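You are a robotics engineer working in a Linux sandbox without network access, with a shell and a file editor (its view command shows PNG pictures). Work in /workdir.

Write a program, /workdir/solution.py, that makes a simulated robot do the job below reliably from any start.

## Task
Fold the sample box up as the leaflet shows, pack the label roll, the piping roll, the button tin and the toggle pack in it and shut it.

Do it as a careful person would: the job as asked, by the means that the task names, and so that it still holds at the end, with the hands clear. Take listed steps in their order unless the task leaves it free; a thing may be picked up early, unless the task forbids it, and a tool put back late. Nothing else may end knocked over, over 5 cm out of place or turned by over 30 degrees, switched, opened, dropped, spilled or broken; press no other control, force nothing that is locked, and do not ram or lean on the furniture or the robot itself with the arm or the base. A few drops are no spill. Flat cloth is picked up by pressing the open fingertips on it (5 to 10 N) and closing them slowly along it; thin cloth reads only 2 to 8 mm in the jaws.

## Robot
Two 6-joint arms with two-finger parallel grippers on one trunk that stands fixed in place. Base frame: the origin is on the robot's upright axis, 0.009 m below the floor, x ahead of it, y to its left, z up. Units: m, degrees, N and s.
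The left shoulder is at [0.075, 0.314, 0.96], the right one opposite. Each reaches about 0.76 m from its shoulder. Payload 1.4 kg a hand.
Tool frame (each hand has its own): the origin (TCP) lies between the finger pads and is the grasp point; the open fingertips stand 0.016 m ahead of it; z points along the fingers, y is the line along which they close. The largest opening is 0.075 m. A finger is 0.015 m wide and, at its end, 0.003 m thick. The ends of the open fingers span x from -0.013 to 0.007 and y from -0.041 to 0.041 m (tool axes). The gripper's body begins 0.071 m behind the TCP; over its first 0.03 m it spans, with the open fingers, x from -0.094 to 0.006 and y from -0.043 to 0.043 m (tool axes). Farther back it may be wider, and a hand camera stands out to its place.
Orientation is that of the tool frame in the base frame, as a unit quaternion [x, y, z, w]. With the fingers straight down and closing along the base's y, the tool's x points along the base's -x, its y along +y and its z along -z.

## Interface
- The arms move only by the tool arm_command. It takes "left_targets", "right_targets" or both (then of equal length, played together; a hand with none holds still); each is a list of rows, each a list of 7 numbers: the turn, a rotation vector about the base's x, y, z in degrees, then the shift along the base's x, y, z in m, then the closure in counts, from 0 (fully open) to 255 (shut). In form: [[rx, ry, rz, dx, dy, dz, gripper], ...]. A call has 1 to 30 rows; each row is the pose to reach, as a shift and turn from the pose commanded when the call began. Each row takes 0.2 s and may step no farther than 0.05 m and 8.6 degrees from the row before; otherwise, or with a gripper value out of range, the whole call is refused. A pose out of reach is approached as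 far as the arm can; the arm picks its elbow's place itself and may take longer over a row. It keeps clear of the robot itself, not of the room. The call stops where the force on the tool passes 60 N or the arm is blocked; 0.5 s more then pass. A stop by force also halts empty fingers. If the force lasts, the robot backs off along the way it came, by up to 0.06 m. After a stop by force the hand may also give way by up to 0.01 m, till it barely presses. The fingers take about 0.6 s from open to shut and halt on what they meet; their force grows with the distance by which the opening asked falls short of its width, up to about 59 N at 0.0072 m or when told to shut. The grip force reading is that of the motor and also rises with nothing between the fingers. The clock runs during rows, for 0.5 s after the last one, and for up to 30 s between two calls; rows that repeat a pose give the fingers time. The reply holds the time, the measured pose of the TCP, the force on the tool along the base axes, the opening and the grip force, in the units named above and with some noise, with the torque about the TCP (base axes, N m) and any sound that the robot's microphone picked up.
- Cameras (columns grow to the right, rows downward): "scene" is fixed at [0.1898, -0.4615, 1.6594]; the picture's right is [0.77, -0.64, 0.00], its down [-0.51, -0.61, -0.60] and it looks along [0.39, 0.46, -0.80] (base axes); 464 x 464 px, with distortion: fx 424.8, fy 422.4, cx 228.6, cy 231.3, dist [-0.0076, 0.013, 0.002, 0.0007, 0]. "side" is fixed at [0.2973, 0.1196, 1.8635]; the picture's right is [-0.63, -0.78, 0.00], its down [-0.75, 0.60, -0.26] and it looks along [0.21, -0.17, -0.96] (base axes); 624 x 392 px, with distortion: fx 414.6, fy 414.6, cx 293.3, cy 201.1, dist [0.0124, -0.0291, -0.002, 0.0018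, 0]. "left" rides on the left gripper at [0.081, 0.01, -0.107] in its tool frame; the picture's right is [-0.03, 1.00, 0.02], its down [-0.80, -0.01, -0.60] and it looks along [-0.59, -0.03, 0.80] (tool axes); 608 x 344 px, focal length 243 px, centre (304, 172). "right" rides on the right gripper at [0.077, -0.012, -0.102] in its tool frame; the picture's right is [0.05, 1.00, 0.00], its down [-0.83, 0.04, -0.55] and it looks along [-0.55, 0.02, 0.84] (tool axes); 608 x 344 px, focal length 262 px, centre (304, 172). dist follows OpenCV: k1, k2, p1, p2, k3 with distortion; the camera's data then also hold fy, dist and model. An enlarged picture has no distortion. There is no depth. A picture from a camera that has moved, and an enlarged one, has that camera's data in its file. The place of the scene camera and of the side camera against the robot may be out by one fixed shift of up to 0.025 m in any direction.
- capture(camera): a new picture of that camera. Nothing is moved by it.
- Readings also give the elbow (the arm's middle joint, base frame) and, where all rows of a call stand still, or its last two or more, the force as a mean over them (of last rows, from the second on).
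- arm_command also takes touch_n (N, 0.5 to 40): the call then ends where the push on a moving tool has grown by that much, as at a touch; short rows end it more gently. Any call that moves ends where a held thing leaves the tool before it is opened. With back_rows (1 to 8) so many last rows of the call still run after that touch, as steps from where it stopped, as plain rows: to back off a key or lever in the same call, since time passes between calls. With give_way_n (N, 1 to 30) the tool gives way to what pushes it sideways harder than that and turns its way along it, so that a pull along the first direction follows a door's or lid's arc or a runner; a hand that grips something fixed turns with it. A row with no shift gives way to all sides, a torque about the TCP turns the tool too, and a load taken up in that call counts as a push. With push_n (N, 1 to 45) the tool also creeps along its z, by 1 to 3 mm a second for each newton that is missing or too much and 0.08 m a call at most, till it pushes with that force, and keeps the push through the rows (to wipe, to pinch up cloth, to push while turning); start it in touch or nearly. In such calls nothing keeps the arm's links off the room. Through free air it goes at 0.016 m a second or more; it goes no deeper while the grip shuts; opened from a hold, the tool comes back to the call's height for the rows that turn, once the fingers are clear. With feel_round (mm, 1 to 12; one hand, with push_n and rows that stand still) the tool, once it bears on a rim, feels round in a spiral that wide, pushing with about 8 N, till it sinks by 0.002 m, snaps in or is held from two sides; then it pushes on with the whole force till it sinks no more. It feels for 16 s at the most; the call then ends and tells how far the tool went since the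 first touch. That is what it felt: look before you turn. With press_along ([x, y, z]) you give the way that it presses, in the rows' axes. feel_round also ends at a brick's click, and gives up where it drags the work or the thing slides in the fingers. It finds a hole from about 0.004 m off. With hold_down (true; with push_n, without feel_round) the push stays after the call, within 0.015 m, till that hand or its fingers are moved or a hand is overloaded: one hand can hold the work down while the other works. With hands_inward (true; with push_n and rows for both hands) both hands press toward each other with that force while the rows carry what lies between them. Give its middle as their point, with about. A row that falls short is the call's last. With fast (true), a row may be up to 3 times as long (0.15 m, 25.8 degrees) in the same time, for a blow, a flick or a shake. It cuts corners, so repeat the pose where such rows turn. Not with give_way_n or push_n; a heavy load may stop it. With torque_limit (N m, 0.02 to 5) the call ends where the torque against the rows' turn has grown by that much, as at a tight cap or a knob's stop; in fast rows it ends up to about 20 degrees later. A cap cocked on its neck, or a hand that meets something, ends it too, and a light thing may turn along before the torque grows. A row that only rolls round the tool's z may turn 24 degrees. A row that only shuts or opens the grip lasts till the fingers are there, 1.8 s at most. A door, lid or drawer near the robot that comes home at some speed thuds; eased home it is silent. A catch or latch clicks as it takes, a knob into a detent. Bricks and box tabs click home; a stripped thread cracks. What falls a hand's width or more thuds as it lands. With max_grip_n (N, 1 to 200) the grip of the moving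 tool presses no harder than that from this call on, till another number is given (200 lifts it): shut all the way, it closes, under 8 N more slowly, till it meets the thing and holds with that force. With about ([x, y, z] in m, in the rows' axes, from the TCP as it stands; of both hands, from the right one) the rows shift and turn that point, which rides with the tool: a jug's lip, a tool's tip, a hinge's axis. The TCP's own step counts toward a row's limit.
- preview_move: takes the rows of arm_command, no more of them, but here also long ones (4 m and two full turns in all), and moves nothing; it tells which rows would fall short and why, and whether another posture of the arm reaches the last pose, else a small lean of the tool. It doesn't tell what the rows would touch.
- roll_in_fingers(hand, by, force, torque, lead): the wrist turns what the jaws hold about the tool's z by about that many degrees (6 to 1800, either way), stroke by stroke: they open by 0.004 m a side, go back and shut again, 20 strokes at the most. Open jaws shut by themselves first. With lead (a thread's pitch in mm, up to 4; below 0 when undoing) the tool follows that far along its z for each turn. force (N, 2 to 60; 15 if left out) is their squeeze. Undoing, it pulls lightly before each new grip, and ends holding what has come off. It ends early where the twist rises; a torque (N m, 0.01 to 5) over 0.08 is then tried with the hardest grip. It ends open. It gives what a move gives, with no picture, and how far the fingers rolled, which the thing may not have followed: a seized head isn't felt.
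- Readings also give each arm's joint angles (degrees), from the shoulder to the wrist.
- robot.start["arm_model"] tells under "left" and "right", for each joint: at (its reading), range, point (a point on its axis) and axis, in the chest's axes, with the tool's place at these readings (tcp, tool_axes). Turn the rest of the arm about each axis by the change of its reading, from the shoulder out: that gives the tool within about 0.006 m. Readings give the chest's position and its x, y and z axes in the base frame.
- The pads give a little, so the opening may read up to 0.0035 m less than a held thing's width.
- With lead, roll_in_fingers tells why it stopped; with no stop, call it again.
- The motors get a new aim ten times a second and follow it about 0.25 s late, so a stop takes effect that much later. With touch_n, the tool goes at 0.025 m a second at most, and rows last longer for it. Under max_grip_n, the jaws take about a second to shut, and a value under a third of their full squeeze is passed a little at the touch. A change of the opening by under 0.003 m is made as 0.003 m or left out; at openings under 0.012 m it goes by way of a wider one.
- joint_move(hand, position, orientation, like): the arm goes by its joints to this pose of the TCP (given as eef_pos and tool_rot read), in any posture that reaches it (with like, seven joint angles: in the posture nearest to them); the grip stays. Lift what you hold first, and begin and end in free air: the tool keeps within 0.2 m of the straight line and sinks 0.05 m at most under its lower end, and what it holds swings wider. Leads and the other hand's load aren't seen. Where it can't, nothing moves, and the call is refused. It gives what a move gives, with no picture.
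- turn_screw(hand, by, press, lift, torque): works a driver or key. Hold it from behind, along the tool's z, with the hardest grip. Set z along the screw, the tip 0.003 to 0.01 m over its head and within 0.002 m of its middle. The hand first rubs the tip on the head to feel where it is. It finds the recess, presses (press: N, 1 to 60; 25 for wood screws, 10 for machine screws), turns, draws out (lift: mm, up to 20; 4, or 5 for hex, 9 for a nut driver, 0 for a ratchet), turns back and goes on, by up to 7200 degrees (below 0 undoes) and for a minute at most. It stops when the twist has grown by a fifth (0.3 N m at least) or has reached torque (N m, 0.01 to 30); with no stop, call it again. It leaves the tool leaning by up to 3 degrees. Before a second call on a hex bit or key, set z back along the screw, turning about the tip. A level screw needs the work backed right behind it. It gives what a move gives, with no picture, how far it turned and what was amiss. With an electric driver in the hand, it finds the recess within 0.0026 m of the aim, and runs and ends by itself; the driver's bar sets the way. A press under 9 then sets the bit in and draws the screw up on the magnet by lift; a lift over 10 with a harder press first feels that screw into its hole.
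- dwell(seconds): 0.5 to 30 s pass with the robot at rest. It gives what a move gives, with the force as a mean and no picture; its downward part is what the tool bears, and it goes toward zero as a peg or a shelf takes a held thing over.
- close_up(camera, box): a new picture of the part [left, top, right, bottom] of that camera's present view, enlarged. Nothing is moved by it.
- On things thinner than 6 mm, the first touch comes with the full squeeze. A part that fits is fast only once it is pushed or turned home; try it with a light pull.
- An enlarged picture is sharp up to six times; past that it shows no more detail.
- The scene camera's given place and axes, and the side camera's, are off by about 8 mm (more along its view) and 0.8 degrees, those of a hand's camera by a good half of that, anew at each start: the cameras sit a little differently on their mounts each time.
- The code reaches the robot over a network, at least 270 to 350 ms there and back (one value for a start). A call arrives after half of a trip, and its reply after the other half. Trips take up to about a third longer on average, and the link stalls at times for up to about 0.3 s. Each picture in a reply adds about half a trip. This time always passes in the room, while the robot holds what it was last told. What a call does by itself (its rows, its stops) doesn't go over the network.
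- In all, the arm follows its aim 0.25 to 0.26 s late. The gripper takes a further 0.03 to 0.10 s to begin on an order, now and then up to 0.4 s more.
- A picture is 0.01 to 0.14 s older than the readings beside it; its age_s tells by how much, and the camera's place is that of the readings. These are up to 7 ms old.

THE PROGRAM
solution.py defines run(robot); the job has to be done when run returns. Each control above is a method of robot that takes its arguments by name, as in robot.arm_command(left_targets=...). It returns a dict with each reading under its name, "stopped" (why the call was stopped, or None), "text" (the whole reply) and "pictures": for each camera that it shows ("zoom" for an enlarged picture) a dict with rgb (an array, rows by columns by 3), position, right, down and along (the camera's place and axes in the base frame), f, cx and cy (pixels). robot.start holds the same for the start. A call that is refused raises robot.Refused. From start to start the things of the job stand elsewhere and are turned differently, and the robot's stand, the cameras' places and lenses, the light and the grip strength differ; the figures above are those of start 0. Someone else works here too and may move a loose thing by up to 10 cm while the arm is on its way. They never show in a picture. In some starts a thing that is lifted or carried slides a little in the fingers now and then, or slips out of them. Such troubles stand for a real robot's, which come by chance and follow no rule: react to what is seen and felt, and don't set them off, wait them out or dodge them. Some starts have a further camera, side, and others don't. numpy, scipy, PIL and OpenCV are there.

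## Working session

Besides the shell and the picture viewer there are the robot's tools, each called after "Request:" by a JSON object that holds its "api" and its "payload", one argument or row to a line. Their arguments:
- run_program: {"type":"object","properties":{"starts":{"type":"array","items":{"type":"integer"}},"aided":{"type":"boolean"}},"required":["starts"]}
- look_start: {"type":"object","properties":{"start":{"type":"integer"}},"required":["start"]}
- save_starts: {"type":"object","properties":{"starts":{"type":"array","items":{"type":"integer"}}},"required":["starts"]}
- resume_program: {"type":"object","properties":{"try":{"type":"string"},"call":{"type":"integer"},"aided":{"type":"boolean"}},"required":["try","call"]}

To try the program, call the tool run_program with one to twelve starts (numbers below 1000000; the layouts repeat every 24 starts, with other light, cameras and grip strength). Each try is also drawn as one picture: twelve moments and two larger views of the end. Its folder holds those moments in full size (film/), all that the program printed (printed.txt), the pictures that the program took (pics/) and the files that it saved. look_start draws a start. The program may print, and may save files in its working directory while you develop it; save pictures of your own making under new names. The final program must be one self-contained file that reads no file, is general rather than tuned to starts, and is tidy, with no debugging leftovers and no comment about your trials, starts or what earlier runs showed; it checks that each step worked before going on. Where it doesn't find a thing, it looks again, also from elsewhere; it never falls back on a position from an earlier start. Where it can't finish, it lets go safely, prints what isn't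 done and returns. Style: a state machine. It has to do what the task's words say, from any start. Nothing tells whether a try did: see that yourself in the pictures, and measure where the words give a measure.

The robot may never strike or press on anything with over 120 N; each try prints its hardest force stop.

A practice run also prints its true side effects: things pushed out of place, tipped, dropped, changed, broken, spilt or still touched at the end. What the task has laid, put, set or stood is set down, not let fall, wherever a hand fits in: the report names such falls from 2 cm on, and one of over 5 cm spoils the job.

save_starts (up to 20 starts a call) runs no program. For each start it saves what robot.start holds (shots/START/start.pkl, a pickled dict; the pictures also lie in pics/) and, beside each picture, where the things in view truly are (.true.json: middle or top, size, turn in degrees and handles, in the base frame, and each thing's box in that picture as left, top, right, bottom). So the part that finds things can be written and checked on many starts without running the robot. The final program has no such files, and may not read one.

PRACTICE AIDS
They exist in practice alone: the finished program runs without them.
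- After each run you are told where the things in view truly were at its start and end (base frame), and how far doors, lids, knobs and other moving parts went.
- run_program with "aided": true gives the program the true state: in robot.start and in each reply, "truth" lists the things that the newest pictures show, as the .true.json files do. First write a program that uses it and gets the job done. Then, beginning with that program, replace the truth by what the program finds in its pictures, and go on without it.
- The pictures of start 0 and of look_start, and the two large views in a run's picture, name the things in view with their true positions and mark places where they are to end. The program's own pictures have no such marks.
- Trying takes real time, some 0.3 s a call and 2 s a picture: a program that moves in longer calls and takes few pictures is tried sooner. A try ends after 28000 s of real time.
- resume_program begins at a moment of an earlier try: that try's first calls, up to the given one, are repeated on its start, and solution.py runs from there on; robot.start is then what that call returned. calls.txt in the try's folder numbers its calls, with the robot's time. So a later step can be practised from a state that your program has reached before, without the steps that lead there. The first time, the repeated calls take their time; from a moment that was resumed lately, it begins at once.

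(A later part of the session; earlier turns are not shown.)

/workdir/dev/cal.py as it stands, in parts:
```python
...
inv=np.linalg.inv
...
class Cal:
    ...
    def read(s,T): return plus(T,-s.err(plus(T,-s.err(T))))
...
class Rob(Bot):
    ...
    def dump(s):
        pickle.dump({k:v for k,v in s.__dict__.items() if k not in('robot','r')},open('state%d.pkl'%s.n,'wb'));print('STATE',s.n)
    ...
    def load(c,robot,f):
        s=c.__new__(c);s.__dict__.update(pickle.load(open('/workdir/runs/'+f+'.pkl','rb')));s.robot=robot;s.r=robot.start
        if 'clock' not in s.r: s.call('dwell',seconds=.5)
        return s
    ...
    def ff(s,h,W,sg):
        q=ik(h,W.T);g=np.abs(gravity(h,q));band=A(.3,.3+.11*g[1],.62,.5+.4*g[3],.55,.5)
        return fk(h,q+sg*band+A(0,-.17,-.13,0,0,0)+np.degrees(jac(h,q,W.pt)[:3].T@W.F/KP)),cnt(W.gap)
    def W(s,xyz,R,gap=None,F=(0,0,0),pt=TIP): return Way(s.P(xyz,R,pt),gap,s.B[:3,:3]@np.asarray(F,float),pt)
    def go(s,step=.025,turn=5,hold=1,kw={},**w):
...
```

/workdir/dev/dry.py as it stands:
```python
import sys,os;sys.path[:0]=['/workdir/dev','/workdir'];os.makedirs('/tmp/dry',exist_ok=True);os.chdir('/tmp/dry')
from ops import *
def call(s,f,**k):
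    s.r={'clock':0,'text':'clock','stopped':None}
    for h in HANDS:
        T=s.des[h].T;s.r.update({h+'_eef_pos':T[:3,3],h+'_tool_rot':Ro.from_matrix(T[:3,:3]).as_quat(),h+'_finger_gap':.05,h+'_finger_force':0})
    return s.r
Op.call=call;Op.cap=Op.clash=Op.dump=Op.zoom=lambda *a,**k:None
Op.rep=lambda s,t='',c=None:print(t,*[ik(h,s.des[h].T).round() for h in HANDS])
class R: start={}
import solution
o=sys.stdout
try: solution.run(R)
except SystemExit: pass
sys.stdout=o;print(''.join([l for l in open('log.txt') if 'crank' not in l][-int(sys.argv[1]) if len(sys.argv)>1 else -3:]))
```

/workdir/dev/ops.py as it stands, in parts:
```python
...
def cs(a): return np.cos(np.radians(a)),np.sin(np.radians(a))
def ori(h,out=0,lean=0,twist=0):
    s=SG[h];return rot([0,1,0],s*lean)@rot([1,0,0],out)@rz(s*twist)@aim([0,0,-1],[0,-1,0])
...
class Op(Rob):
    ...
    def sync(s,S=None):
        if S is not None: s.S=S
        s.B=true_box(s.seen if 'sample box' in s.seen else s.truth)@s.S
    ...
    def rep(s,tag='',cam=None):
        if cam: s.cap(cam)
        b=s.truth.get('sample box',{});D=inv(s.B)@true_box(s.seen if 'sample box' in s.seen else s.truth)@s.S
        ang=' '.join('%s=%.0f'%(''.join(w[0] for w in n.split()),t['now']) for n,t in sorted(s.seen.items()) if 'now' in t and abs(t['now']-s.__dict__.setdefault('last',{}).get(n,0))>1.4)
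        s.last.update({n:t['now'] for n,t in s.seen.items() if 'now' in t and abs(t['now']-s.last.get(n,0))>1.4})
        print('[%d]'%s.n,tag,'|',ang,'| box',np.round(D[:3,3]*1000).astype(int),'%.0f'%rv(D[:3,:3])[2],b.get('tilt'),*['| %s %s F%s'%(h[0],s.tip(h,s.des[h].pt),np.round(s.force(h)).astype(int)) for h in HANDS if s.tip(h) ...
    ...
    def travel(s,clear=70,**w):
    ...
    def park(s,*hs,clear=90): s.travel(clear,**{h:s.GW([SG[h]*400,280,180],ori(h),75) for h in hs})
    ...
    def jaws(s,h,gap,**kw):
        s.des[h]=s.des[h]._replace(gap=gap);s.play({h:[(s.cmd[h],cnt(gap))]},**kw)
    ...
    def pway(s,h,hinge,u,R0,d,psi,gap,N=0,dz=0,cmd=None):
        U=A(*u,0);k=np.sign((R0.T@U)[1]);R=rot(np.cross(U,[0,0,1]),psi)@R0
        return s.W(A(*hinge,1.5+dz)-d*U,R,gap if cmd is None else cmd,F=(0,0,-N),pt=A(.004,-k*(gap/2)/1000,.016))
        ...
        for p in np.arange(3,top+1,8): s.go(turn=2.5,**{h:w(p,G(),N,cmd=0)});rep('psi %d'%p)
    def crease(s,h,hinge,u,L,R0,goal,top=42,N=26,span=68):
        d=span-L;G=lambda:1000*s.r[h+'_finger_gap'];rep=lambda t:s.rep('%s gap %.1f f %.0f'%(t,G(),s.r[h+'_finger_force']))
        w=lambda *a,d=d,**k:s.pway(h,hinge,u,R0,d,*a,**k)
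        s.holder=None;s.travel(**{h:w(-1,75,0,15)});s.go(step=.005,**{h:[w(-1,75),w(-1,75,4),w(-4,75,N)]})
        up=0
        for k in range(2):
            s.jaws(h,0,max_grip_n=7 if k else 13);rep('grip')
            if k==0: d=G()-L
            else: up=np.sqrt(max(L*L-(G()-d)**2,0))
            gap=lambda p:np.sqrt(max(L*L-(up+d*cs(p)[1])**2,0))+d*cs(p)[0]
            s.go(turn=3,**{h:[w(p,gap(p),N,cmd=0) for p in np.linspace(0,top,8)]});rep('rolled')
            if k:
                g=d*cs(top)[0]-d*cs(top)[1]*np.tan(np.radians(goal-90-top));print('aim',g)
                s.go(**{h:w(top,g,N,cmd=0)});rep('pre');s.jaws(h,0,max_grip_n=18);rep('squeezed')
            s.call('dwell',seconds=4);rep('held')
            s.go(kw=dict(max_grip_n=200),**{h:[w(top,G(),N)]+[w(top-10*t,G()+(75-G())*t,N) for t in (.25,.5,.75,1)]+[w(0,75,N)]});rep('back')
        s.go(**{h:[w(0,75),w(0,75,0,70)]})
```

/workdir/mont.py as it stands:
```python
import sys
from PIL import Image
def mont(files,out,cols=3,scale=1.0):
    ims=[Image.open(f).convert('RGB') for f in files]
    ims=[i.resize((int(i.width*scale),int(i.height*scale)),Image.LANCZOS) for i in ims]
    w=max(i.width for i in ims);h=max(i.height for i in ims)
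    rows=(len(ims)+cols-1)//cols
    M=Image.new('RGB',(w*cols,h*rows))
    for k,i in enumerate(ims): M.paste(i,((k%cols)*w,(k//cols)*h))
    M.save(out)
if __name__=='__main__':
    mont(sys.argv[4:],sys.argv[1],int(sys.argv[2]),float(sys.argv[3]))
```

Request:
{"api": "resume_program", "payload": {
  "try": "021_start2",
  "call": 61,
  "aided": true
}}

```text
start 2: the program ran to its end; ended at 273 s after 28 calls; force stops 0; side effects: trim piping was dropped, not set down; picture: runs/050_start2/film.png
truly, at the start (base frame, m): sample box middle [0.395, -0.072, 0.741], turned -75.0 degrees; label roll middle [0.477, 0.178, 0.75]; sample box inside top [0.397, -0.071, 0.742], turned -75.0 degrees; piping roll middle [0.305, 0.258, 0.75]; button tin middle [0.242, -0.261, 0.749], turned 76.0 degrees; toggle pack middle [0.202, -0.356, 0.749], turned -4.0 degrees; sample box right front ear middle [0.33, -0.203, 0.741], turned to -0.0 degrees (shut 90.0, open 0.0); sample box right side middle [0.424, -0.178, 0.741], turned to 0.0 degrees (shut 90.0, open 0.0); sample box wall top middle [0.277, -0.103, 0.741], turned to -0.0 degrees (shut 90.0, open 0.0); sample box inner wall middle [0.252, -0.11, 0.741], turned to 0.0 degrees (shut 90.0, open 0.0); sample box front wall middle [0.303, -0.096, 0.741], turned to -0.0 degrees (shut 90.0, open 0.0); sample box left front ear middle [0.273, 0.01, 0.741], turned to -0.0 degrees (shut 90.0, open 0.0); sample box left side middle [0.367, 0.035, 0.741], turned to 0.0 degrees (shut 90.0, open 0.0); sample box right back ear middle [0.515, -0.153, 0.741], turned to 0.0 degrees (shut 90.0, open 0.0); sample box left back ear middle [0.459, 0.059, 0.741], turned to 0.0 degrees (shut 90.0, open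 0.0); sample box back wall middle [0.487, -0.047, 0.741], turned to -0.0 degrees (shut 90.0, open 0.0)
truly, at the end (base frame, m): sample box middle [0.397, 0.006, 0.741], turned -86.0 degrees; label roll middle [0.481, 0.376, 0.75]; sample box inside top [0.398, 0.006, 0.743], turned -86.0 degrees; piping roll middle [0.4, 0.375, 0.75]; button tin middle [0.381, -0.34, 0.749], turned 63.0 degrees; toggle pack middle [0.34, -0.417, 0.749], turned 0.0 degrees; sample box left side middle [0.389, 0.115, 0.749], turned to 20.0 degrees (shut 90.0, open 0.0); sample box left back ear middle [0.484, 0.121, 0.749], turned to 0.0 degrees (shut 90.0, open 0.0); sample box left front ear middle [0.292, 0.108, 0.749], turned to 0.0 degrees (shut 90.0, open 0.0); sample box back wall middle [0.492, 0.013, 0.741], turned to 0.0 degrees (shut 90.0, open 0.0); sample box front wall middle [0.301, 0.0, 0.741], turned to 0.9 degrees (shut 90.0, open 0.0); sample box wall top middle [0.275, -0.002, 0.742], turned to -0.0 degrees (shut 90.0, open 0.0); sample box inner wall middle [0.248, -0.003, 0.742], turned to -0.0 degrees (shut 90.0, open 0.0); sample box left lid wing middle [0.578, 0.118, 0.741], turned to 0.4 degrees (shut 90.0, open 0.0); sample box right side middle [0.404, -0.102, 0.748], turned to 17.9 degrees (shut 90.0, open 0.0); sample box lid middle [0.581, 0.018, 0.741], turned to -0.0 degrees (shut 90.0, open 0.0)
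truly, parts that move: sample box right front ear turns from 90 (shut) to 0 (open) degrees: -0 at the start, -0 to 0.9 on the way, 0.8 at the end; sample box right side turns from 90 (shut) to 0 (open) degrees: 0 at the start, 0 to 55.6 on the way, 17.9 at the end; sample box wall top turns from 90 (shut) to 0 (open) degrees: -0 at the start, -0 to -0 on the way, -0 at the end; sample box inner wall turns from 90 (shut) to 0 (open) degrees: 0 at the start, 0 to 0 on the way, -0 at the end; sample box front wall turns from 90 (shut) to 0 (open) degrees: -0 at the start, -0 to 1.7 on the way, 0.9 at the end; sample box left front ear turns from 90 (shut) to 0 (open) degrees: -0 at the start, -0 to -0 on the way, 0 at the end; sample box left side turns from 90 (shut) to 0 (open) degrees: 0 at the start, 0 to 54.5 on the way, 20 at the end; sample box right back ear turns from 90 (shut) to 0 (open) degrees: 0 at the start, 0 to 0.5 on the way, 0.5 at the end
```

```bash
cd /workdir && cat $(./last)/log.txt
```

```text
[65] grip gap 67.3 f 13 |  | box [ 5 -1  0] 0 0 | r [71.7 -8.7 -2.5] F[  1  -1 -19]
[66] rolled gap 49.0 f 6 | rs=56 | box [ 1 -2  0] 0 0 | r [70.6 -4.6 -3.5] F[  1   0 -28]
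[67] held gap 42.9 f 16 | rs=48 | box [-2 -2  0] 0 0 | r [74.2 -5.3 -5.5] F[  0   0 -27]
[68] back gap 74.5 f 0 | bw=3 fw=2 rs=10 | box [-2 -2 13] 0 9 | r [ 89.  -11.3  -2. ] F[ -2   0 -26]
[69] grip gap 32.7 f 7 |  | box [-1 -3 13] 0 9 | r [ 73.2 -10.4  -2.4] F[  0  -1 -23]
[70] rolled gap 0.0 f 9 |  | box [-2 -3 11] 1 7 | r [77.8 -5.7 -6. ] F[ -2  -1 -24]
aim 11.68497747729738
[71] pre gap 0.0 f 9 |  | box [-2 -3 10] 1 7 | r [78.4 -4.9 -4.2] F[ -2  -1 -23]
[72] squeezed gap 0.0 f 9 |  | box [-2 -3 10] 1 7 | r [78.4 -4.9 -4.2] F[ -2  -1 -23]
[73] held gap 0.0 f 9 |  | box [-2 -3 10] 1 7 | r [78.4 -4.9 -4.2] F[ -2  -1 -23]
[74] back gap 74.5 f 0 | rs=7 | box [-2 -3 10] 1 7 | r [ 90.1 -11.9  -2. ] F[ -2   0 -27]
STATE 75
[79] grip gap 62.7 f 14 | bw=0 rs=18 | box [-6 -2  0] -0 0 | l [-77.7 -10.1  -7. ] F[ -3  -2 -18]
[80] rolled gap 42.6 f 17 | ls=47 | box [ 3 -2  0] 0 0 | l [-77.6  -8.5 -10.3] F[  0   0 -26]
[81] held gap 42.6 f 17 |  | box [ 3 -2  0] 0 0 | l [-77.7  -8.4 -10.3] F[ -1   0 -26]
[82] back gap 74.5 f 0 | ls=12 | box [ 3 -2  4] -0 3 | l [-92.  -22.3  -6.6] F[  1   0 -25]
[83] grip gap 43.3 f 7 |  | box [-7 -4  5] -1 4 | l [-87.6 -23.7  -7.5] F[ -1   0 -23]
[84] rolled gap 43.3 f 5 | ls=54 | box [-6 -4  0] -1 0 | l [-101.8  -20.2    5.3] F[  4   0 -22]
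aim 8.977123754598745
[85] pre gap 43.3 f 6 |  | box [-6 -4  0] -1 0 | l [-102.4  -19.3    8. ] F[  5   0 -21]
[86] squeezed gap 42.9 f 16 |  | box [-6 -4  0] -1 0 | l [-102.2  -19.4    8.2] F[  5   0 -21]
[87] held gap 42.9 f 15 |  | box [-6 -4  0] -1 0 | l [-102.   -19.3    8.2] F[  5   0 -21]
[88] back gap 74.9 f 0 | ls=16 | box [-6 -4  1] -1 0 | l [-101.   -23.7   -6.6] F[  2   0 -27]
STATE 89
```

```bash
cd /workdir
python3 - <<'E'
t=open('dev/ops.py').read();t=t[:t.index('    def crease(')]
t+='''    def crease(s,h,hinge,u,L,R0,top,goal=None,N=24,span=67):
        d=span-L;G=lambda:1000*s.r[h+'_finger_gap'];rep=lambda t:s.rep('%s gap %.1f f %.0f'%(t,G(),s.r[h+'_finger_force']))
        w=lambda *a,d=d,**k:s.pway(h,hinge,u,R0,d,*a,**k);U=A(*u,0);ax=np.cross(U,[0,0,1])
        v=lambda psi,x,z,gap,N=0:s.W(A(*hinge,z)+x*U,rot(ax,psi)@R0,gap,F=(0,0,-N),pt=A(.004,0,.016))
        s.holder=None;s.travel(**{h:w(-1,75,0,15)});s.go(step=.005,**{h:[w(-1,75),w(-1,75,4),w(-4,75,N)]})
        s.jaws(h,0,max_grip_n=11);rep('grip');d=G()-L
        s.go(turn=3,**{h:[w(p,np.sqrt(L*L-(d*cs(p)[1])**2)+d*cs(p)[0],N,cmd=0) for p in np.linspace(0,28,8)]});rep('rolled')
        s.call('dwell',seconds=3);rep('held')
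        s.go(kw=dict(max_grip_n=200),**{h:[w(28,G(),N),w(28,75,N-5),w(24,75,0),w(15,75,0,20),v(-35,L-8,45,45),v(-35,L-8,15,45)]});rep('outside')
        s.go(step=.005,**{h:v(-35,L-35,15,45)});rep('under');s.jaws(h,0,max_grip_n=30);rep('faces')
        arc=lambda p,gap=0,N=3,r=18:v(p,-r*cs(p)[1],r*cs(p)[0],gap,N)
        s.go(**{h:[arc(p) for p in np.linspace(-35,top,12)]});rep('top');s.call('dwell',seconds=5);rep('held')
        p=.58*(90+top)-90;s.go(**{h:[arc(p) for p in np.linspace(top,p,8)]});s.jaws(h,30,max_grip_n=200);s.go(**{h:arc(p,30,0,L+15)});rep('off')
        if goal:
            s.sync();s.go(**{h:[w(0,75,0,L+10,d=42),w(0,75,0,15,d=42)]});s.go(step=.005,**{h:[w(8,75,d=42),w(8,75,N,d=42),w(30,68,N,d=42)]});rep('planted')
            for g in(50,40,30,22): s.go(**{h:[w(30,G(),N,d=42),w(30,(G()+g)/2,N,d=42),w(30,g,N,d=42)]});rep('closing')
            s.call('dwell',seconds=5);rep('held');s.go(**{h:[w(30,g,N,d=42) for g in(30,40,50,60,70)]+[w(5,75,0,d=42),w(5,75,0,70,d=42)]});rep('off')
'''
open('dev/ops.py','w').write(t)
E
cat > solution.py <<'E'
import sys;sys.path.insert(0,'/workdir/dev')
from ops import *
def run(robot):
    sys.stdout=open('log.txt','w',1)
    s=Op.load(robot,'021_start2/state61');s.sync();h='right';s.park('left')
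    s.crease(h,(86.45,0),(1,0),47.45,ori(h,27),55);s.dump();s.park(h);s.sync();h='left'
    s.crease(h,(-86.45,0),(-1,0),47.45,ori(h,22),38,145,span=63);s.dump()
E
python3 dev/dry.py
```

```text
closing gap 50.0 f 0 [ 48.  60.  68.  59. 122.  50.] [-21.   4. 111.  65.  90. -21.]
held gap 50.0 f 0 [ 48.  60.  68.  59. 122.  50.] [-21.   4. 111.  65.  90. -21.]
off gap 50.0 f 0 [ 39.  28. 103.  32. 106.  40.] [-21.   4. 111.  65.  90. -21.]
```

Request:
{"api": "resume_program", "payload": {
  "try": "021_start2",
  "call": 61,
  "aided": true
}}

```text
start 2: the program ran to its end; ended at 224 s after 17 calls; force stops 0; side effects: trim box is still touched; trim piping was dropped, not set down; picture: runs/051_start2/film.png
truly, at the start (base frame, m): sample box middle [0.395, -0.072, 0.741], turned -75.0 degrees; label roll middle [0.477, 0.178, 0.75]; sample box inside top [0.397, -0.071, 0.742], turned -75.0 degrees; piping roll middle [0.305, 0.258, 0.75]; button tin middle [0.242, -0.261, 0.749], turned 76.0 degrees; toggle pack middle [0.202, -0.356, 0.749], turned -4.0 degrees; sample box right front ear middle [0.33, -0.203, 0.741], turned to -0.0 degrees (shut 90.0, open 0.0); sample box right side middle [0.424, -0.178, 0.741], turned to 0.0 degrees (shut 90.0, open 0.0); sample box wall top middle [0.277, -0.103, 0.741], turned to -0.0 degrees (shut 90.0, open 0.0); sample box inner wall middle [0.252, -0.11, 0.741], turned to 0.0 degrees (shut 90.0, open 0.0); sample box front wall middle [0.303, -0.096, 0.741], turned to -0.0 degrees (shut 90.0, open 0.0); sample box left front ear middle [0.273, 0.01, 0.741], turned to -0.0 degrees (shut 90.0, open 0.0); sample box left side middle [0.367, 0.035, 0.741], turned to 0.0 degrees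 (shut 90.0, open 0.0); sample box right back ear middle [0.515, -0.153, 0.741], turned to 0.0 degrees (shut 90.0, open 0.0); sample box left back ear middle [0.459, 0.059, 0.741], turned to 0.0 degrees (shut 90.0, open 0.0); sample box back wall middle [0.487, -0.047, 0.741], turned to -0.0 degrees (shut 90.0, open 0.0)
truly, at the end (base frame, m): sample box middle [0.383, 0.009, 0.741], turned -81.0 degrees; label roll middle [0.481, 0.376, 0.75]; sample box inside top [0.384, 0.009, 0.742], turned -81.0 degrees; piping roll middle [0.4, 0.375, 0.75]; button tin middle [0.381, -0.34, 0.749], turned 63.0 degrees; toggle pack middle [0.34, -0.417, 0.749], turned 0.0 degrees; sample box left side middle [0.365, 0.118, 0.741], turned to 0.1 degrees (shut 90.0, open 0.0); sample box left front ear middle [0.269, 0.102, 0.741], turned to 0.1 degrees (shut 90.0, open 0.0); sample box left back ear middle [0.459, 0.132, 0.741], turned to 0.1 degrees (shut 90.0, open 0.0); sample box front wall middle [0.288, -0.006, 0.741], turned to 0.1 degrees (shut 90.0, open 0.0); sample box back wall middle [0.477, 0.024, 0.741], turned to 0.0 degrees (shut 90.0, open 0.0); sample box wall top middle [0.262, -0.01, 0.741], turned to 0.0 degrees (shut 90.0, open 0.0); sample box inner wall middle [0.236, -0.014, 0.741], turned to -0.0 degrees (shut 90.0, open 0.0); sample box left lid wing middle [0.553, 0.137, 0.741], turned to 0.0 degrees (shut 90.0, open 0.0); sample box right side middle [0.4, -0.099, 0.749], turned to 19.1 degrees (shut 90.0, open 0.0); sample box lid middle [0.566, 0.038, 0.741], turned to 0.0 degrees (shut 90.0, open 0.0)
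truly, parts that move: sample box right front ear turns from 90 (shut) to 0 (open) degrees: -0 at the start, -0 to -0 on the way, 0 at the end; sample box right side turns from 90 (shut) to 0 (open) degrees: 0 at the start, 0 to 44.5 on the way, 19.1 at the end; sample box wall top turns from 90 (shut) to 0 (open) degrees: -0 at the start, -0 to -0 on the way, 0 at the end; sample box inner wall turns from 90 (shut) to 0 (open) degrees: 0 at the start, 0 to 0 on the way, -0 at the end; sample box front wall turns from 90 (shut) to 0 (open) degrees: -0 at the start, -0 to 0.1 on the way, 0.1 at the end; sample box left front ear turns from 90 (shut) to 0 (open) degrees: -0 at the start, -0 to 0.1 on the way, 0.1 at the end; sample box left side turns from 90 (shut) to 0 (open) degrees: 0 at the start, 0 to 0.1 on the way, 0.1 at the end; sample box right back ear turns from 90 (shut) to 0 (open) degrees: 0 at the start, 0 to 0.1 on the way, 0.1 at the end
```

```bash
cd /workdir && cat $(./last)/log.txt
```

```text
[65] grip gap 65.0 f 14 |  | box [ 6 -1  0] 0 0 | r [73.9 -9.2 -2.7] F[  0  -1 -20]
[66] rolled gap 60.0 f 9 | rs=44 | box [ 6 -1  0] 0 0 | r [69.8 -5.2 -0.1] F[  0   1 -25]
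[67] held gap 60.0 f 10 |  | box [ 6 -1  0] 0 0 | r [69.9 -5.2 -0.1] F[  0   1 -25]
[68] outside gap 45.2 f 0 | rs=21 | box [ 6 -1  0] 0 0 | r [126.7  -5.3  13.9] F[-1  1 -1]
[69] under gap 45.2 f 1 |  | box [-2  0  0] -1 0 | r [99.6 -1.9 14.3] F[0 0 0]
[70] faces gap 4.2 f 29 | rs=30 | box [-27   3   0] -0 0 | r [94.5  3.1 19. ] F[ 0  0 -2]
  # 71 stopped in row 19 (right hand): the held thing left the tool; the commanded pose is now the measured one []
[71] top gap 0.0 f 45 | rs=10 | box [-48   4   4] -2 3 | r [74.2 -0.5  9.9] F[ 1  1 -2]
[72] held gap 0.0 f 45 |  | box [-48   4   4] -2 3 | r [74.2 -0.5  9.9] F[ 1  1 -2]
[75] off gap 30.0 f 0 | rs=19 | box [-18 -15   0] 4 0 | r [91.2  3.1 65.4] F[ 0 -1  1]
STATE 75
  # 78 None ["left hand out of reach, approached as far as the arm can: row 14 (row 14: the arm would meet the robot's body; short by 0.011 m and 2.0 degrees)"]
```

```bash
cd /workdir
cat > /tmp/r.py <<'E'
import sys;sys.path.insert(0,'/workdir/dev')
from ops import *
s=Op.__new__(Op);s.__dict__.update(pickle.load(open('/workdir/runs/051_start2/state75.pkl','rb')));s.sync()
h='left'
for out in(0,10,22,30):
 for N in(0,12,24):
  w=s.pway(h,(-86.45,0),(-1,0),ori(h,out),15.5,-4,75,N);w=w._replace(T=s.cal[h].read(w.T));T,_=s.ff(h,w,np.zeros(6))
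  print(out,N,T[:3,3]*1000,T[:3,2]*100,ik(h,T),'cam',tf(T,A(.085,0,-.11))*1000)
E
python3 /tmp/r.py; ls runs/051_start2/film | head -20
```

```text
0 0 [369.9 106.8 762.6] [  5.  -14.9 -98.8] [ 25.1  38.3 106.5  28.9  83.5  33.5] cam [280.3 111.2 868.9]
0 12 [353.7 131.8 736.9] [   0.8   -2.6 -100. ] [ 25.1  41.4 108.2  29.3  88.8  32.9] cam [268.6 123.1 846.5]
0 24 [335.9 157.8 715.4] [ -3.4   9.7 -99.5] [ 25.1  44.5 109.9  29.8  94.2  32.4] cam [255.3 136.6 826.7]
10 0 [366.7 105.5 764.7] [ 21.9 -12.2 -96.8] [ 28.1  31.7 117.2  16.7  89.8  36.5] cam [260.4 105.4 854.3]
10 12 [337.6 134.9 739.2] [ 12.7   0.6 -99.2] [ 28.1  34.8 119.1  19.9  93.7  35.5] cam [240.1 123.  837.6]
10 24 [306.9 165.2 720.6] [  3.3  13.5 -99. ] [ 28.1  37.9 121.   23.1  97.7  34.5] cam [218.8 141.4 825.5]
22 0 [362.6 103.8 766.2] [ 41.3  -8.6 -90.7] [ 32.4  25.9 128.5   2.   98.6  39.5] cam [240.5  98.7 832.4]
22 12 [319.7 139.2 737.3] [ 27.1   4.6 -96.2] [ 32.4  29.1 130.7   8.3 100.6  38. ] cam [208.7 124.8 819.8]
22 24 [274.8 175.8 719.9] [ 12.3  18.1 -97.6] [ 32.4  32.2 132.8  14.6 102.6  36.5] cam [177.3 150.9 815.8]
30 0 [359.8 102.8 766.7] [ 53.3  -6.2 -84.4] [ 35.8  23.8 135.2  -8.  105.2  41.1] cam [230.   94.3 815.6]
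30 12 [310.  142.2 733.8] [ 36.9   7.  -92.7] [ 35.8  26.9 137.4   0.1 105.8  39.3] cam [191.  127.1 803.9]
30 24 [257.8 183.3 715.9] [ 19.4  20.9 -95.9] [ 35.8  30.1 139.7   8.1 106.4  37.5] cam [153.2 159.2 804.2]
00_156s.png
01_164s.png
02_164s.png
03_173s.png
04_187s.png
05_187s.png
06_198s.png
07_198s.png
08_208s.png
09_220s.png
10_220s.png
11_224s.png
```

View /workdir/runs/051_start2/film.png

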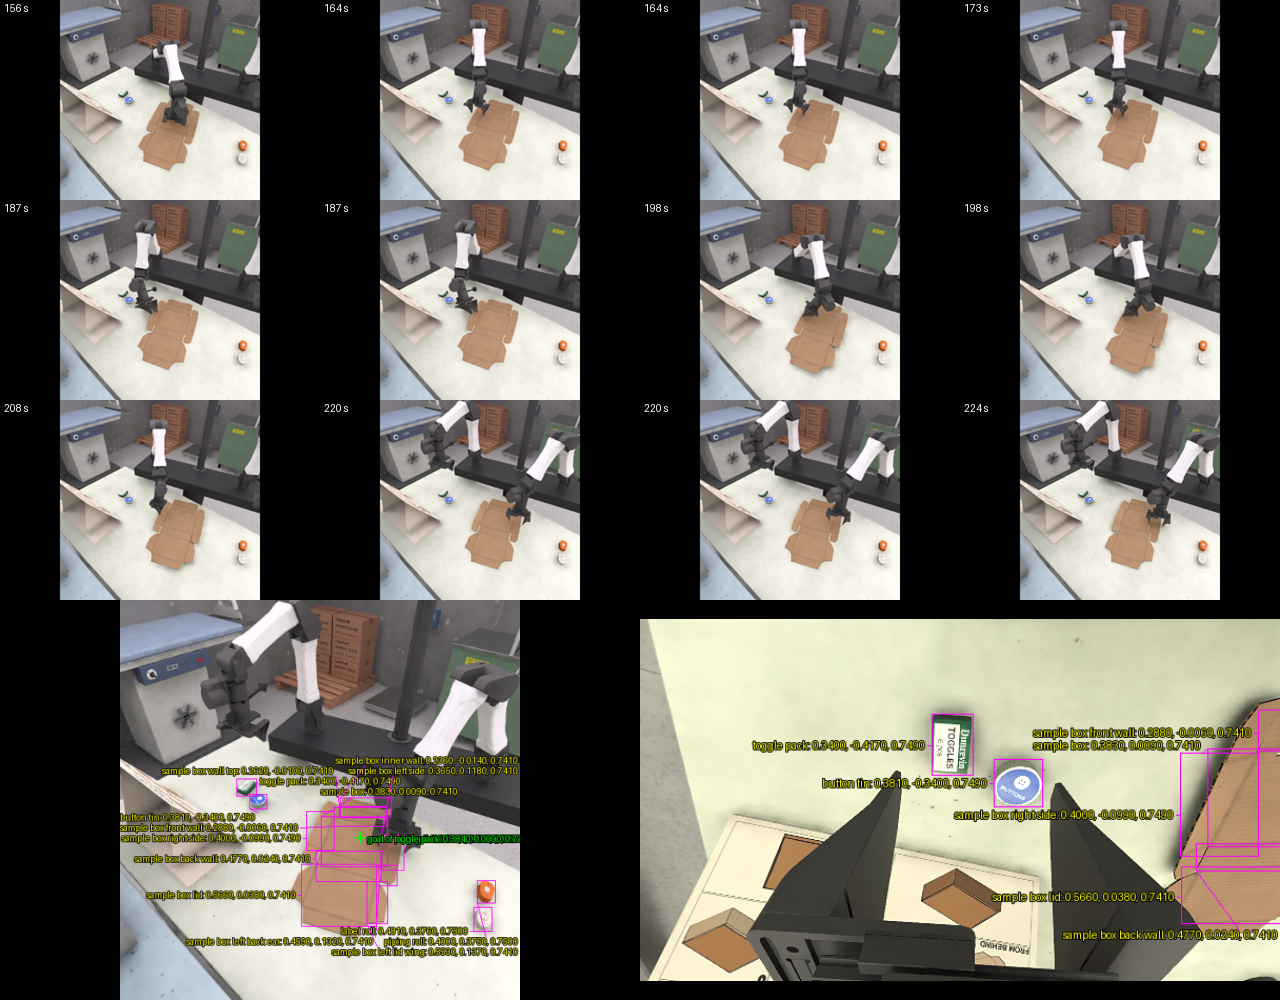

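```bash
cd /workdir
python3 - <<'E'
t=open('dev/ops.py').read()
t=t.replace("w=lambda *a,d=d,**k:s.pway(h,hinge,u,R0,d,*a,**k);U=","w=lambda *a,d=d,**k:s.pway(h,hinge,u,ori(h,8),d,*a,**k);U=")
t=t.replace("v(-35,L-8,45,45),v(-35,L-8,15,45)]","b(L+10,30,55),b(L+10,1,55)]")
t=t.replace("s.go(step=.005,**{h:v(-35,L-35,15,45)});rep('under')","s.go(step=.005,**{h:[b(L-17,1,55)]+[b(L-17,0,g,2) for g in(55,47,39,31,23,15)]});rep('under')")
t=t.replace("        s.holder=None;s.travel(**{h:w(-1,75,0,15)})","        b=lambda x,z,gap,N=0:s.W(A(*hinge,z)+x*U,rot(ax,-35)@R0,gap,F=(0,0,-N),pt=A(.004,np.sign((R0.T@U)[1])*(gap/2+2)/1000,.016))\n        s.holder=None;s.travel(**{h:w(-1,75,0,15)})")
t=t.replace("N=3,r=18","N=3,r=12")
open('dev/ops.py','w').write(t)
E
python3 dev/dry.py
```

```text
closing gap 50.0 f 0 [ 44.  72.  45.  78. 112.  50.] [-21.   4. 111.  65.  90. -21.]
held gap 50.0 f 0 [ 44.  72.  45.  78. 112.  50.] [-21.   4. 111.  65.  90. -21.]
off gap 50.0 f 0 [34. 37. 88. 49. 96. 38.] [-21.   4. 111.  65.  90. -21.]
```

Request:
{"api": "resume_program", "payload": {
  "try": "021_start2",
  "call": 61,
  "aided": true
}}

```text
start 2: the program ran to its end; ended at 278 s after 32 calls; force stops 1, the hardest at 60 N; side effects: trim box is still touched; trim box left side is still touched; trim piping was dropped, not set down; picture: runs/052_start2/film.png
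truly, at the start (base frame, m): sample box middle [0.395, -0.072, 0.741], turned -75.0 degrees; label roll middle [0.477, 0.178, 0.75]; sample box inside top [0.397, -0.071, 0.742], turned -75.0 degrees; piping roll middle [0.305, 0.258, 0.75]; button tin middle [0.242, -0.261, 0.749], turned 76.0 degrees; toggle pack middle [0.202, -0.356, 0.749], turned -4.0 degrees; sample box right front ear middle [0.33, -0.203, 0.741], turned to -0.0 degrees (shut 90.0, open 0.0); sample box right side middle [0.424, -0.178, 0.741], turned to 0.0 degrees (shut 90.0, open 0.0); sample box wall top middle [0.277, -0.103, 0.741], turned to -0.0 degrees (shut 90.0, open 0.0); sample box inner wall middle [0.252, -0.11, 0.741], turned to 0.0 degrees (shut 90.0, open 0.0); sample box front wall middle [0.303, -0.096, 0.741], turned to -0.0 degrees (shut 90.0, open 0.0); sample box left front ear middle [0.273, 0.01, 0.741], turned to -0.0 degrees (shut 90.0, open 0.0); sample box left side middle [0.367, 0.035, 0.741], turned to 0.0 degrees (shut 90.0, open 0.0); sample box right back ear middle [0.515, -0.153, 0.741], turned to 0.0 degrees (shut 90.0, open 0.0); sample box left back ear middle [0.459, 0.059, 0.741], turned to 0.0 degrees (shut 90.0, open 0.0); sample box back wall middle [0.487, -0.047, 0.741], turned to -0.0 degrees (shut 90.0, open 0.0)
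truly, at the end (base frame, m): sample box middle [0.423, -0.016, 0.741], turned -88.0 degrees; label roll middle [0.481, 0.376, 0.75]; sample box inside top [0.425, -0.016, 0.742], turned -88.0 degrees; piping roll middle [0.4, 0.375, 0.75]; button tin middle [0.381, -0.34, 0.749], turned 63.0 degrees; toggle pack middle [0.34, -0.417, 0.749], turned 0.0 degrees; sample box left side middle [0.421, 0.063, 0.763], turned to 108.5 degrees (shut 90.0, open 0.0); sample box left back ear middle [0.515, 0.065, 0.763], turned to 0.0 degrees (shut 90.0, open 0.0); sample box left front ear middle [0.323, 0.06, 0.763], turned to 0.0 degrees (shut 90.0, open 0.0); sample box back wall middle [0.518, -0.014, 0.741], turned to 0.0 degrees (shut 90.0, open 0.0); sample box front wall middle [0.328, -0.019, 0.741], turned to 0.0 degrees (shut 90.0, open 0.0); sample box wall top middle [0.301, -0.02, 0.741], turned to 0.0 degrees (shut 90.0, open 0.0); sample box right side middle [0.426, -0.106, 0.764], turned to 81.9 degrees (shut 90.0, open 0.0); sample box inner wall middle [0.274, -0.021, 0.741], turned to 0.0 degrees (shut 90.0, open 0.0); sample box right back ear middle [0.52, -0.104, 0.764], turned to -1.0 degrees (shut 90.0, open 0.0); sample box right front ear middle [0.328, -0.11, 0.764], turned to -1.1 degrees (shut 90.0, open 0.0)
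truly, parts that move: sample box right front ear turns from 90 (shut) to 0 (open) degrees: -0 at the start, -8 to -0 on the way, -1.1 at the end; sample box right side turns from 90 (shut) to 0 (open) degrees: 0 at the start, 0 to 140.2 on the way, 81.9 at the end; sample box wall top turns from 90 (shut) to 0 (open) degrees: -0 at the start, -0 to -0 on the way, 0 at the end; sample box inner wall turns from 90 (shut) to 0 (open) degrees: 0 at the start, 0 to 0 on the way, 0 at the end; sample box front wall turns from 90 (shut) to 0 (open) degrees: -0 at the start, -0 to -0 on the way, 0 at the end; sample box left front ear turns from 90 (shut) to 0 (open) degrees: -0 at the start, -0 to -0 on the way, 0 at the end; sample box left side turns from 90 (shut) to 0 (open) degrees: 0 at the start, 0 to 126.4 on the way, 108.5 at the end; sample box right back ear turns from 90 (shut) to 0 (open) degrees: 0 at the start, -8.3 to 0.1 on the way, -1 at the end
```

```bash
cd /workdir && cat $(./last)/log.txt
```

```text
[65] grip gap 65.0 f 11 |  | box [ 5 -1  0] 0 0 | r [71.5 -3.  -0.7] F[  1   0 -18]
[66] rolled gap 60.4 f 7 | rs=44 | box [ 5 -1  0] 0 0 | r [68.1 -2.  -0.1] F[  0   0 -23]
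[67] held gap 60.0 f 11 |  | box [ 5 -1  0] 0 0 | r [68.  -2.1 -0.1] F[  0   0 -25]
[68] outside gap 55.1 f 0 | rs=21 | box [ 5 -1  0] 0 0 | r [145.1  -5.7  -0.3] F[-1  1  0]
  # 69 stopped in row 9 (right hand): the force on the tool passed its limit at 60 N (the readings are from after the stop); the commanded pose is now the measured one []
[69] under gap 46.7 f 0 |  | box [ 5 -1  0] 0 0 | r [119.6  -2.7   8.6] F[-1  0 -2]
[70] faces gap 6.1 f 29 | rs=27 | box [-13   3   0] -1 0 | r [118.4  -3.1  10.9] F[-2  2 -4]
[71] top gap 3.0 f 27 | rbe=-4 rfe=-4 rs=138 | box [ 6 13  0] -0 0 | r [63.2 10.5 27.6] F[  5   0 -10]
[72] held gap 2.7 f 27 | rbe=-8 rfe=-8 rs=140 | box [ 8 13  0] -0 0 | r [63.5 10.2 26.2] F[  5   0 -10]
[75] off gap 29.6 f 0 | rbe=-1 rfe=-1 rs=82 | box [15 15  0] -4 0 | r [93.7  0.2 64.1] F[ 0  0 -1]
STATE 75
[79] grip gap 63.5 f 9 |  | box [-5 -1  0] -0 0 | l [-75.2  -5.   -5.1] F[ -2   0 -17]
[80] rolled gap 58.9 f 8 | ls=44 | box [-5 -1  0] -0 0 | l [-71.5  -2.9  -5.4] F[  0   0 -23]
[81] held gap 58.9 f 8 |  | box [-5 -1  0] -0 0 | l [-71.5  -2.9  -5.3] F[  0   0 -23]
[82] outside gap 54.0 f 0 | ls=21 | box [-5 -1  0] -0 0 | l [-145.5   -1.2   -0.7] F[0 0 1]
[83] under gap 15.2 f 1 | ls=17 | box [12  1  0] 0 0 | l [-118.9   -3.7   -3.1] F[ 1  1 -2]
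[84] faces gap 8.7 f 28 | ls=27 | box [14  0  0] -1 0 | l [-113.5   -2.5    3.1] F[ 4  3 -9]
[85] top gap 2.3 f 29 | ls=125 | box [14  0  0] -2 0 | l [-56.6  -0.6  23.8] F[ -5   3 -11]
[86] held gap 2.3 f 29 | ls=126 | box [7 1 0] -2 0 | l [-62.3  -0.   23.2] F[ -4   2 -11]
[89] off gap 30.0 f 0 | ls=73 | box [-5  6  0] -0 0 | l [-102.9    1.7   63.3] F[ 0  0 -1]
[91] planted gap 67.6 f 0 | ls=85 | box [-1  0  0] 0 0 | l [-36.3   6.1  -3.9] F[  0   0 -22]
[92] closing gap 49.4 f 0 | ls=94 | box [0 0 0] 0 0 | l [-48.    6.3  -3.6] F[  0  -1 -27]
[93] closing gap 38.4 f 0 | ls=108 | box [0 0 0] 0 0 | l [-48.3   7.4  -4. ] F[  1  -1 -20]
  !reach left 3 4 [ 43.2  87.   -2.6  91.8 114.1  44.8]
```

```bash
cd /workdir
grep -n "" runs/052_start2/calls.txt | sed -n 68,73p | cut -c1-260; ls runs/052_start2/film
cat > /tmp/r.py <<'E'
import sys;sys.path.insert(0,'/workdir/dev')
from ops import *
s=Op.__new__(Op);s.__dict__.update(pickle.load(open('/workdir/runs/021_start2/state61.pkl','rb')));s.sync()
h='right';U=A(1,0,0);R0=ori(h,27)
for x in(57,30):
  w=s.W(A(86.45+x,0,0),rot(np.cross(U,[0,0,1]),-35)@R0,55,pt=A(.004,np.sign((R0.T@U)[1])*.0295,.016));q=ik(h,w.T)
  print(q,[tf(inv(s.B)@w.T,A(*p))*1000 for p in((.085,-.012,-.11),(.006,-.043,-.071),(.006,.043,-.071))],np.linalg.svd(jac(h,q))[1]*100)
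E
python3 /tmp/r.py
```

```text
68:68 187.6 s arm_command
69:69 190.1 s arm_command
70:70 193.0 s arm_command
71:71 199.2 s arm_command
72:72 205.1 s dwell
73:73 209.3 s arm_command
00_156s.png
01_164s.png
02_173s.png
03_188s.png
04_199s.png
05_211s.png
06_211s.png
07_224s.png
08_238s.png
09_255s.png
10_270s.png
11_278s.png
[ 11.3  31.2 131.6 -17.3  62.4  23.2] [array([ 172.4, -129.4,   71.9]), array([198.5, -41.3,  55. ]), array([128. , -41.3, 104.3])] [190.1 139.8  96.   23.1  18.8  15.5]
[ 15.9  31.7 131.1 -19.2  65.1  27.4] [array([ 145.4, -129.4,   71.9]), array([171.5, -41.3,  55. ]), array([101. , -41.3, 104.3])] [189.3 141.1  96.7  23.2  18.9  15.8]
```

```bash
cd /workdir && ls runs/0[2-4]*/*.png | grep -v film | tr '\n' ' ' | cut -c1-1800; ls shots/2 shots/2/pics; python3 -c "
import pickle
d=pickle.load(open('shots/2/start.pkl','rb'));print(d.keys());print(d['pictures']['scene'].keys(),d['pictures']['left'].keys())"; cat shots/2/pics/*scene*.true.json | tr -d ' \n' | cut -c1-1500
```

```text
runs/020_start2/a0.png runs/020_start2/a1.png runs/020_start2/b0.png runs/020_start2/b1.png runs/029_start2/r1.png runs/030_start2/r1.png runs/030_start2/r2.png runs/031_start2/l1.png runs/031_start2/l2.png runs/032_start2/l1.png runs/032_start2/l2.png runs/033_start2/l1.png runs/033_start2/l2.png runs/035_start2/l1.png runs/036_start2/254_right.png runs/036_start2/l1.png runs/037_start2/l1.png runs/038_start2/l1.png runs/038_start2/l2.png runs/038_start2/l3.png runs/039_start2/370_right.png runs/040_start2/370_right.png runs/040_start2/391_right.png runs/040_start2/l1.png runs/040_start2/l2.png runs/040_start2/l3.png runs/041_start2/l1.png runs/044_start2/380_right.png runs/044_start2/l2.png runs/044_start2/l3.png runs/045_start2/400_right.png runs/045_start2/l2.png runs/045_start2/l3.png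 runs/048_start2/l1.png 
shots/2:
pics
start.pkl

shots/2/pics:
000_left.json
000_left.png
000_left.true.json
000_right.json
000_right.png
000_right.true.json
000_scene.json
000_scene.png
000_scene.true.json
000_side.json
000_side.png
000_side.true.json
dict_keys(['stopped', 'text', 'clock', 'left_eef_pos', 'left_tool_rot', 'left_contact_force', 'left_wrist_torque', 'left_finger_gap', 'left_finger_force', 'left_joint angles', 'left_elbow', 'right_eef_pos', 'right_tool_rot', 'right_contact_force', 'right_wrist_torque', 'right_finger_gap', 'right_finger_force', 'right_joint angles', 'right_elbow', 'chest position', 'chest axes', 'pictures', 'arm_model'])
dict_keys(['position', 'right', 'down', 'along', 'f', 'cx', 'cy', 'fy', 'dist', 'model', 'age_s', 'rgb']) dict_keys(['position', 'right', 'down', 'along', 'f', 'cx', 'cy', 'age_s', 'rgb'])
{"time_s":0.0,"things":[{"name":"samplebox","centre":[0.395,-0.072,0.741],"size":[0.173,0.143,0.003],"yaw":-75.0,"tilt":0,"foot_top_z":[0.739,0.742],"box":[203,246,279,298]},{"name":"labelroll","centre":[0.477,0.178,0.75],"corners":[[0.505,0.177,0.75],[0.458,0.199,0.75],[0.448,0.18,0.75],[0.496,0.157,0.75]],"top_z":0.76,"box":[316,318,342,344]},{"name":"sampleboxinside","top":[0.397,-0.071,0.742],"size":[0.146,0.106],"yaw":-75.0},{"name":"pipingroll","centre":[0.305,0.258,0.75],"corners":[[0.334,0.261,0.75],[0.282,0.276,0.75],[0.276,0.254,0.75],[0.328,0.24,0.75]],"top_z":0.76,"box":[367,279,391,301]},{"name":"buttontin","centre":[0.242,-0.261,0.749],"size":[0.054,0.054,0.019],"yaw":76.0,"tilt":0,"foot_top_z":[0.739,0.759],"box":[199,207,217,222]},{"name":"togglepack","centre":[0.202,-0.356,0.749],"size":[0.058,0.039,0.019],"yaw":-4.0,"tilt":0,"foot_top_z":[0.739,0.758],"box":[177,190,198,207]},{"name":"sampleboxrightfrontear","centre":[0.33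,-0.203,0.741],"handles":[[0.307,-0.205,0.741]],"moves":"turns","axis":[-0.26,0.97,0.0],"pivot":[0.358,-0.196,0.741],"now":-0.0,"shut_open":[90.0,0.0],"box":[201,232,221,247]},{"name":"sampleboxrightside","centre":[0.424,-0.178,0.741],"moves":"turns","axis":[-0.97,-0.26,0.0],"pivot":[0.418,-0.155,0.741],"now":0.0,"shut_open":[90.0,0.0],"box":[187,245,216,286]},{"name":"sampleboxwalltop","centre":[0.277,-0.103,0.741],"moves":"turns","axis":[-0.26,0.97,0.0],"pivot":[0.281,-0.102,0.741],"now":-0.0,"shut_open":[90.0,0.0],"box":[221,234,280,244]
```

```bash
cd /workdir && python3 mont.py v/m.png 3 1 runs/020_start2/a0.png runs/029_start2/r1.png runs/032_start2/l1.png runs/035_start2/l1.png runs/036_start2/254_right.png runs/037_start2/l1.png runs/038_start2/l2.png runs/039_start2/370_right.png runs/040_start2/391_right.png runs/044_start2/380_right.png runs/045_start2/400_right.png runs/048_start2/l1.png
```

```text
(no output)
```

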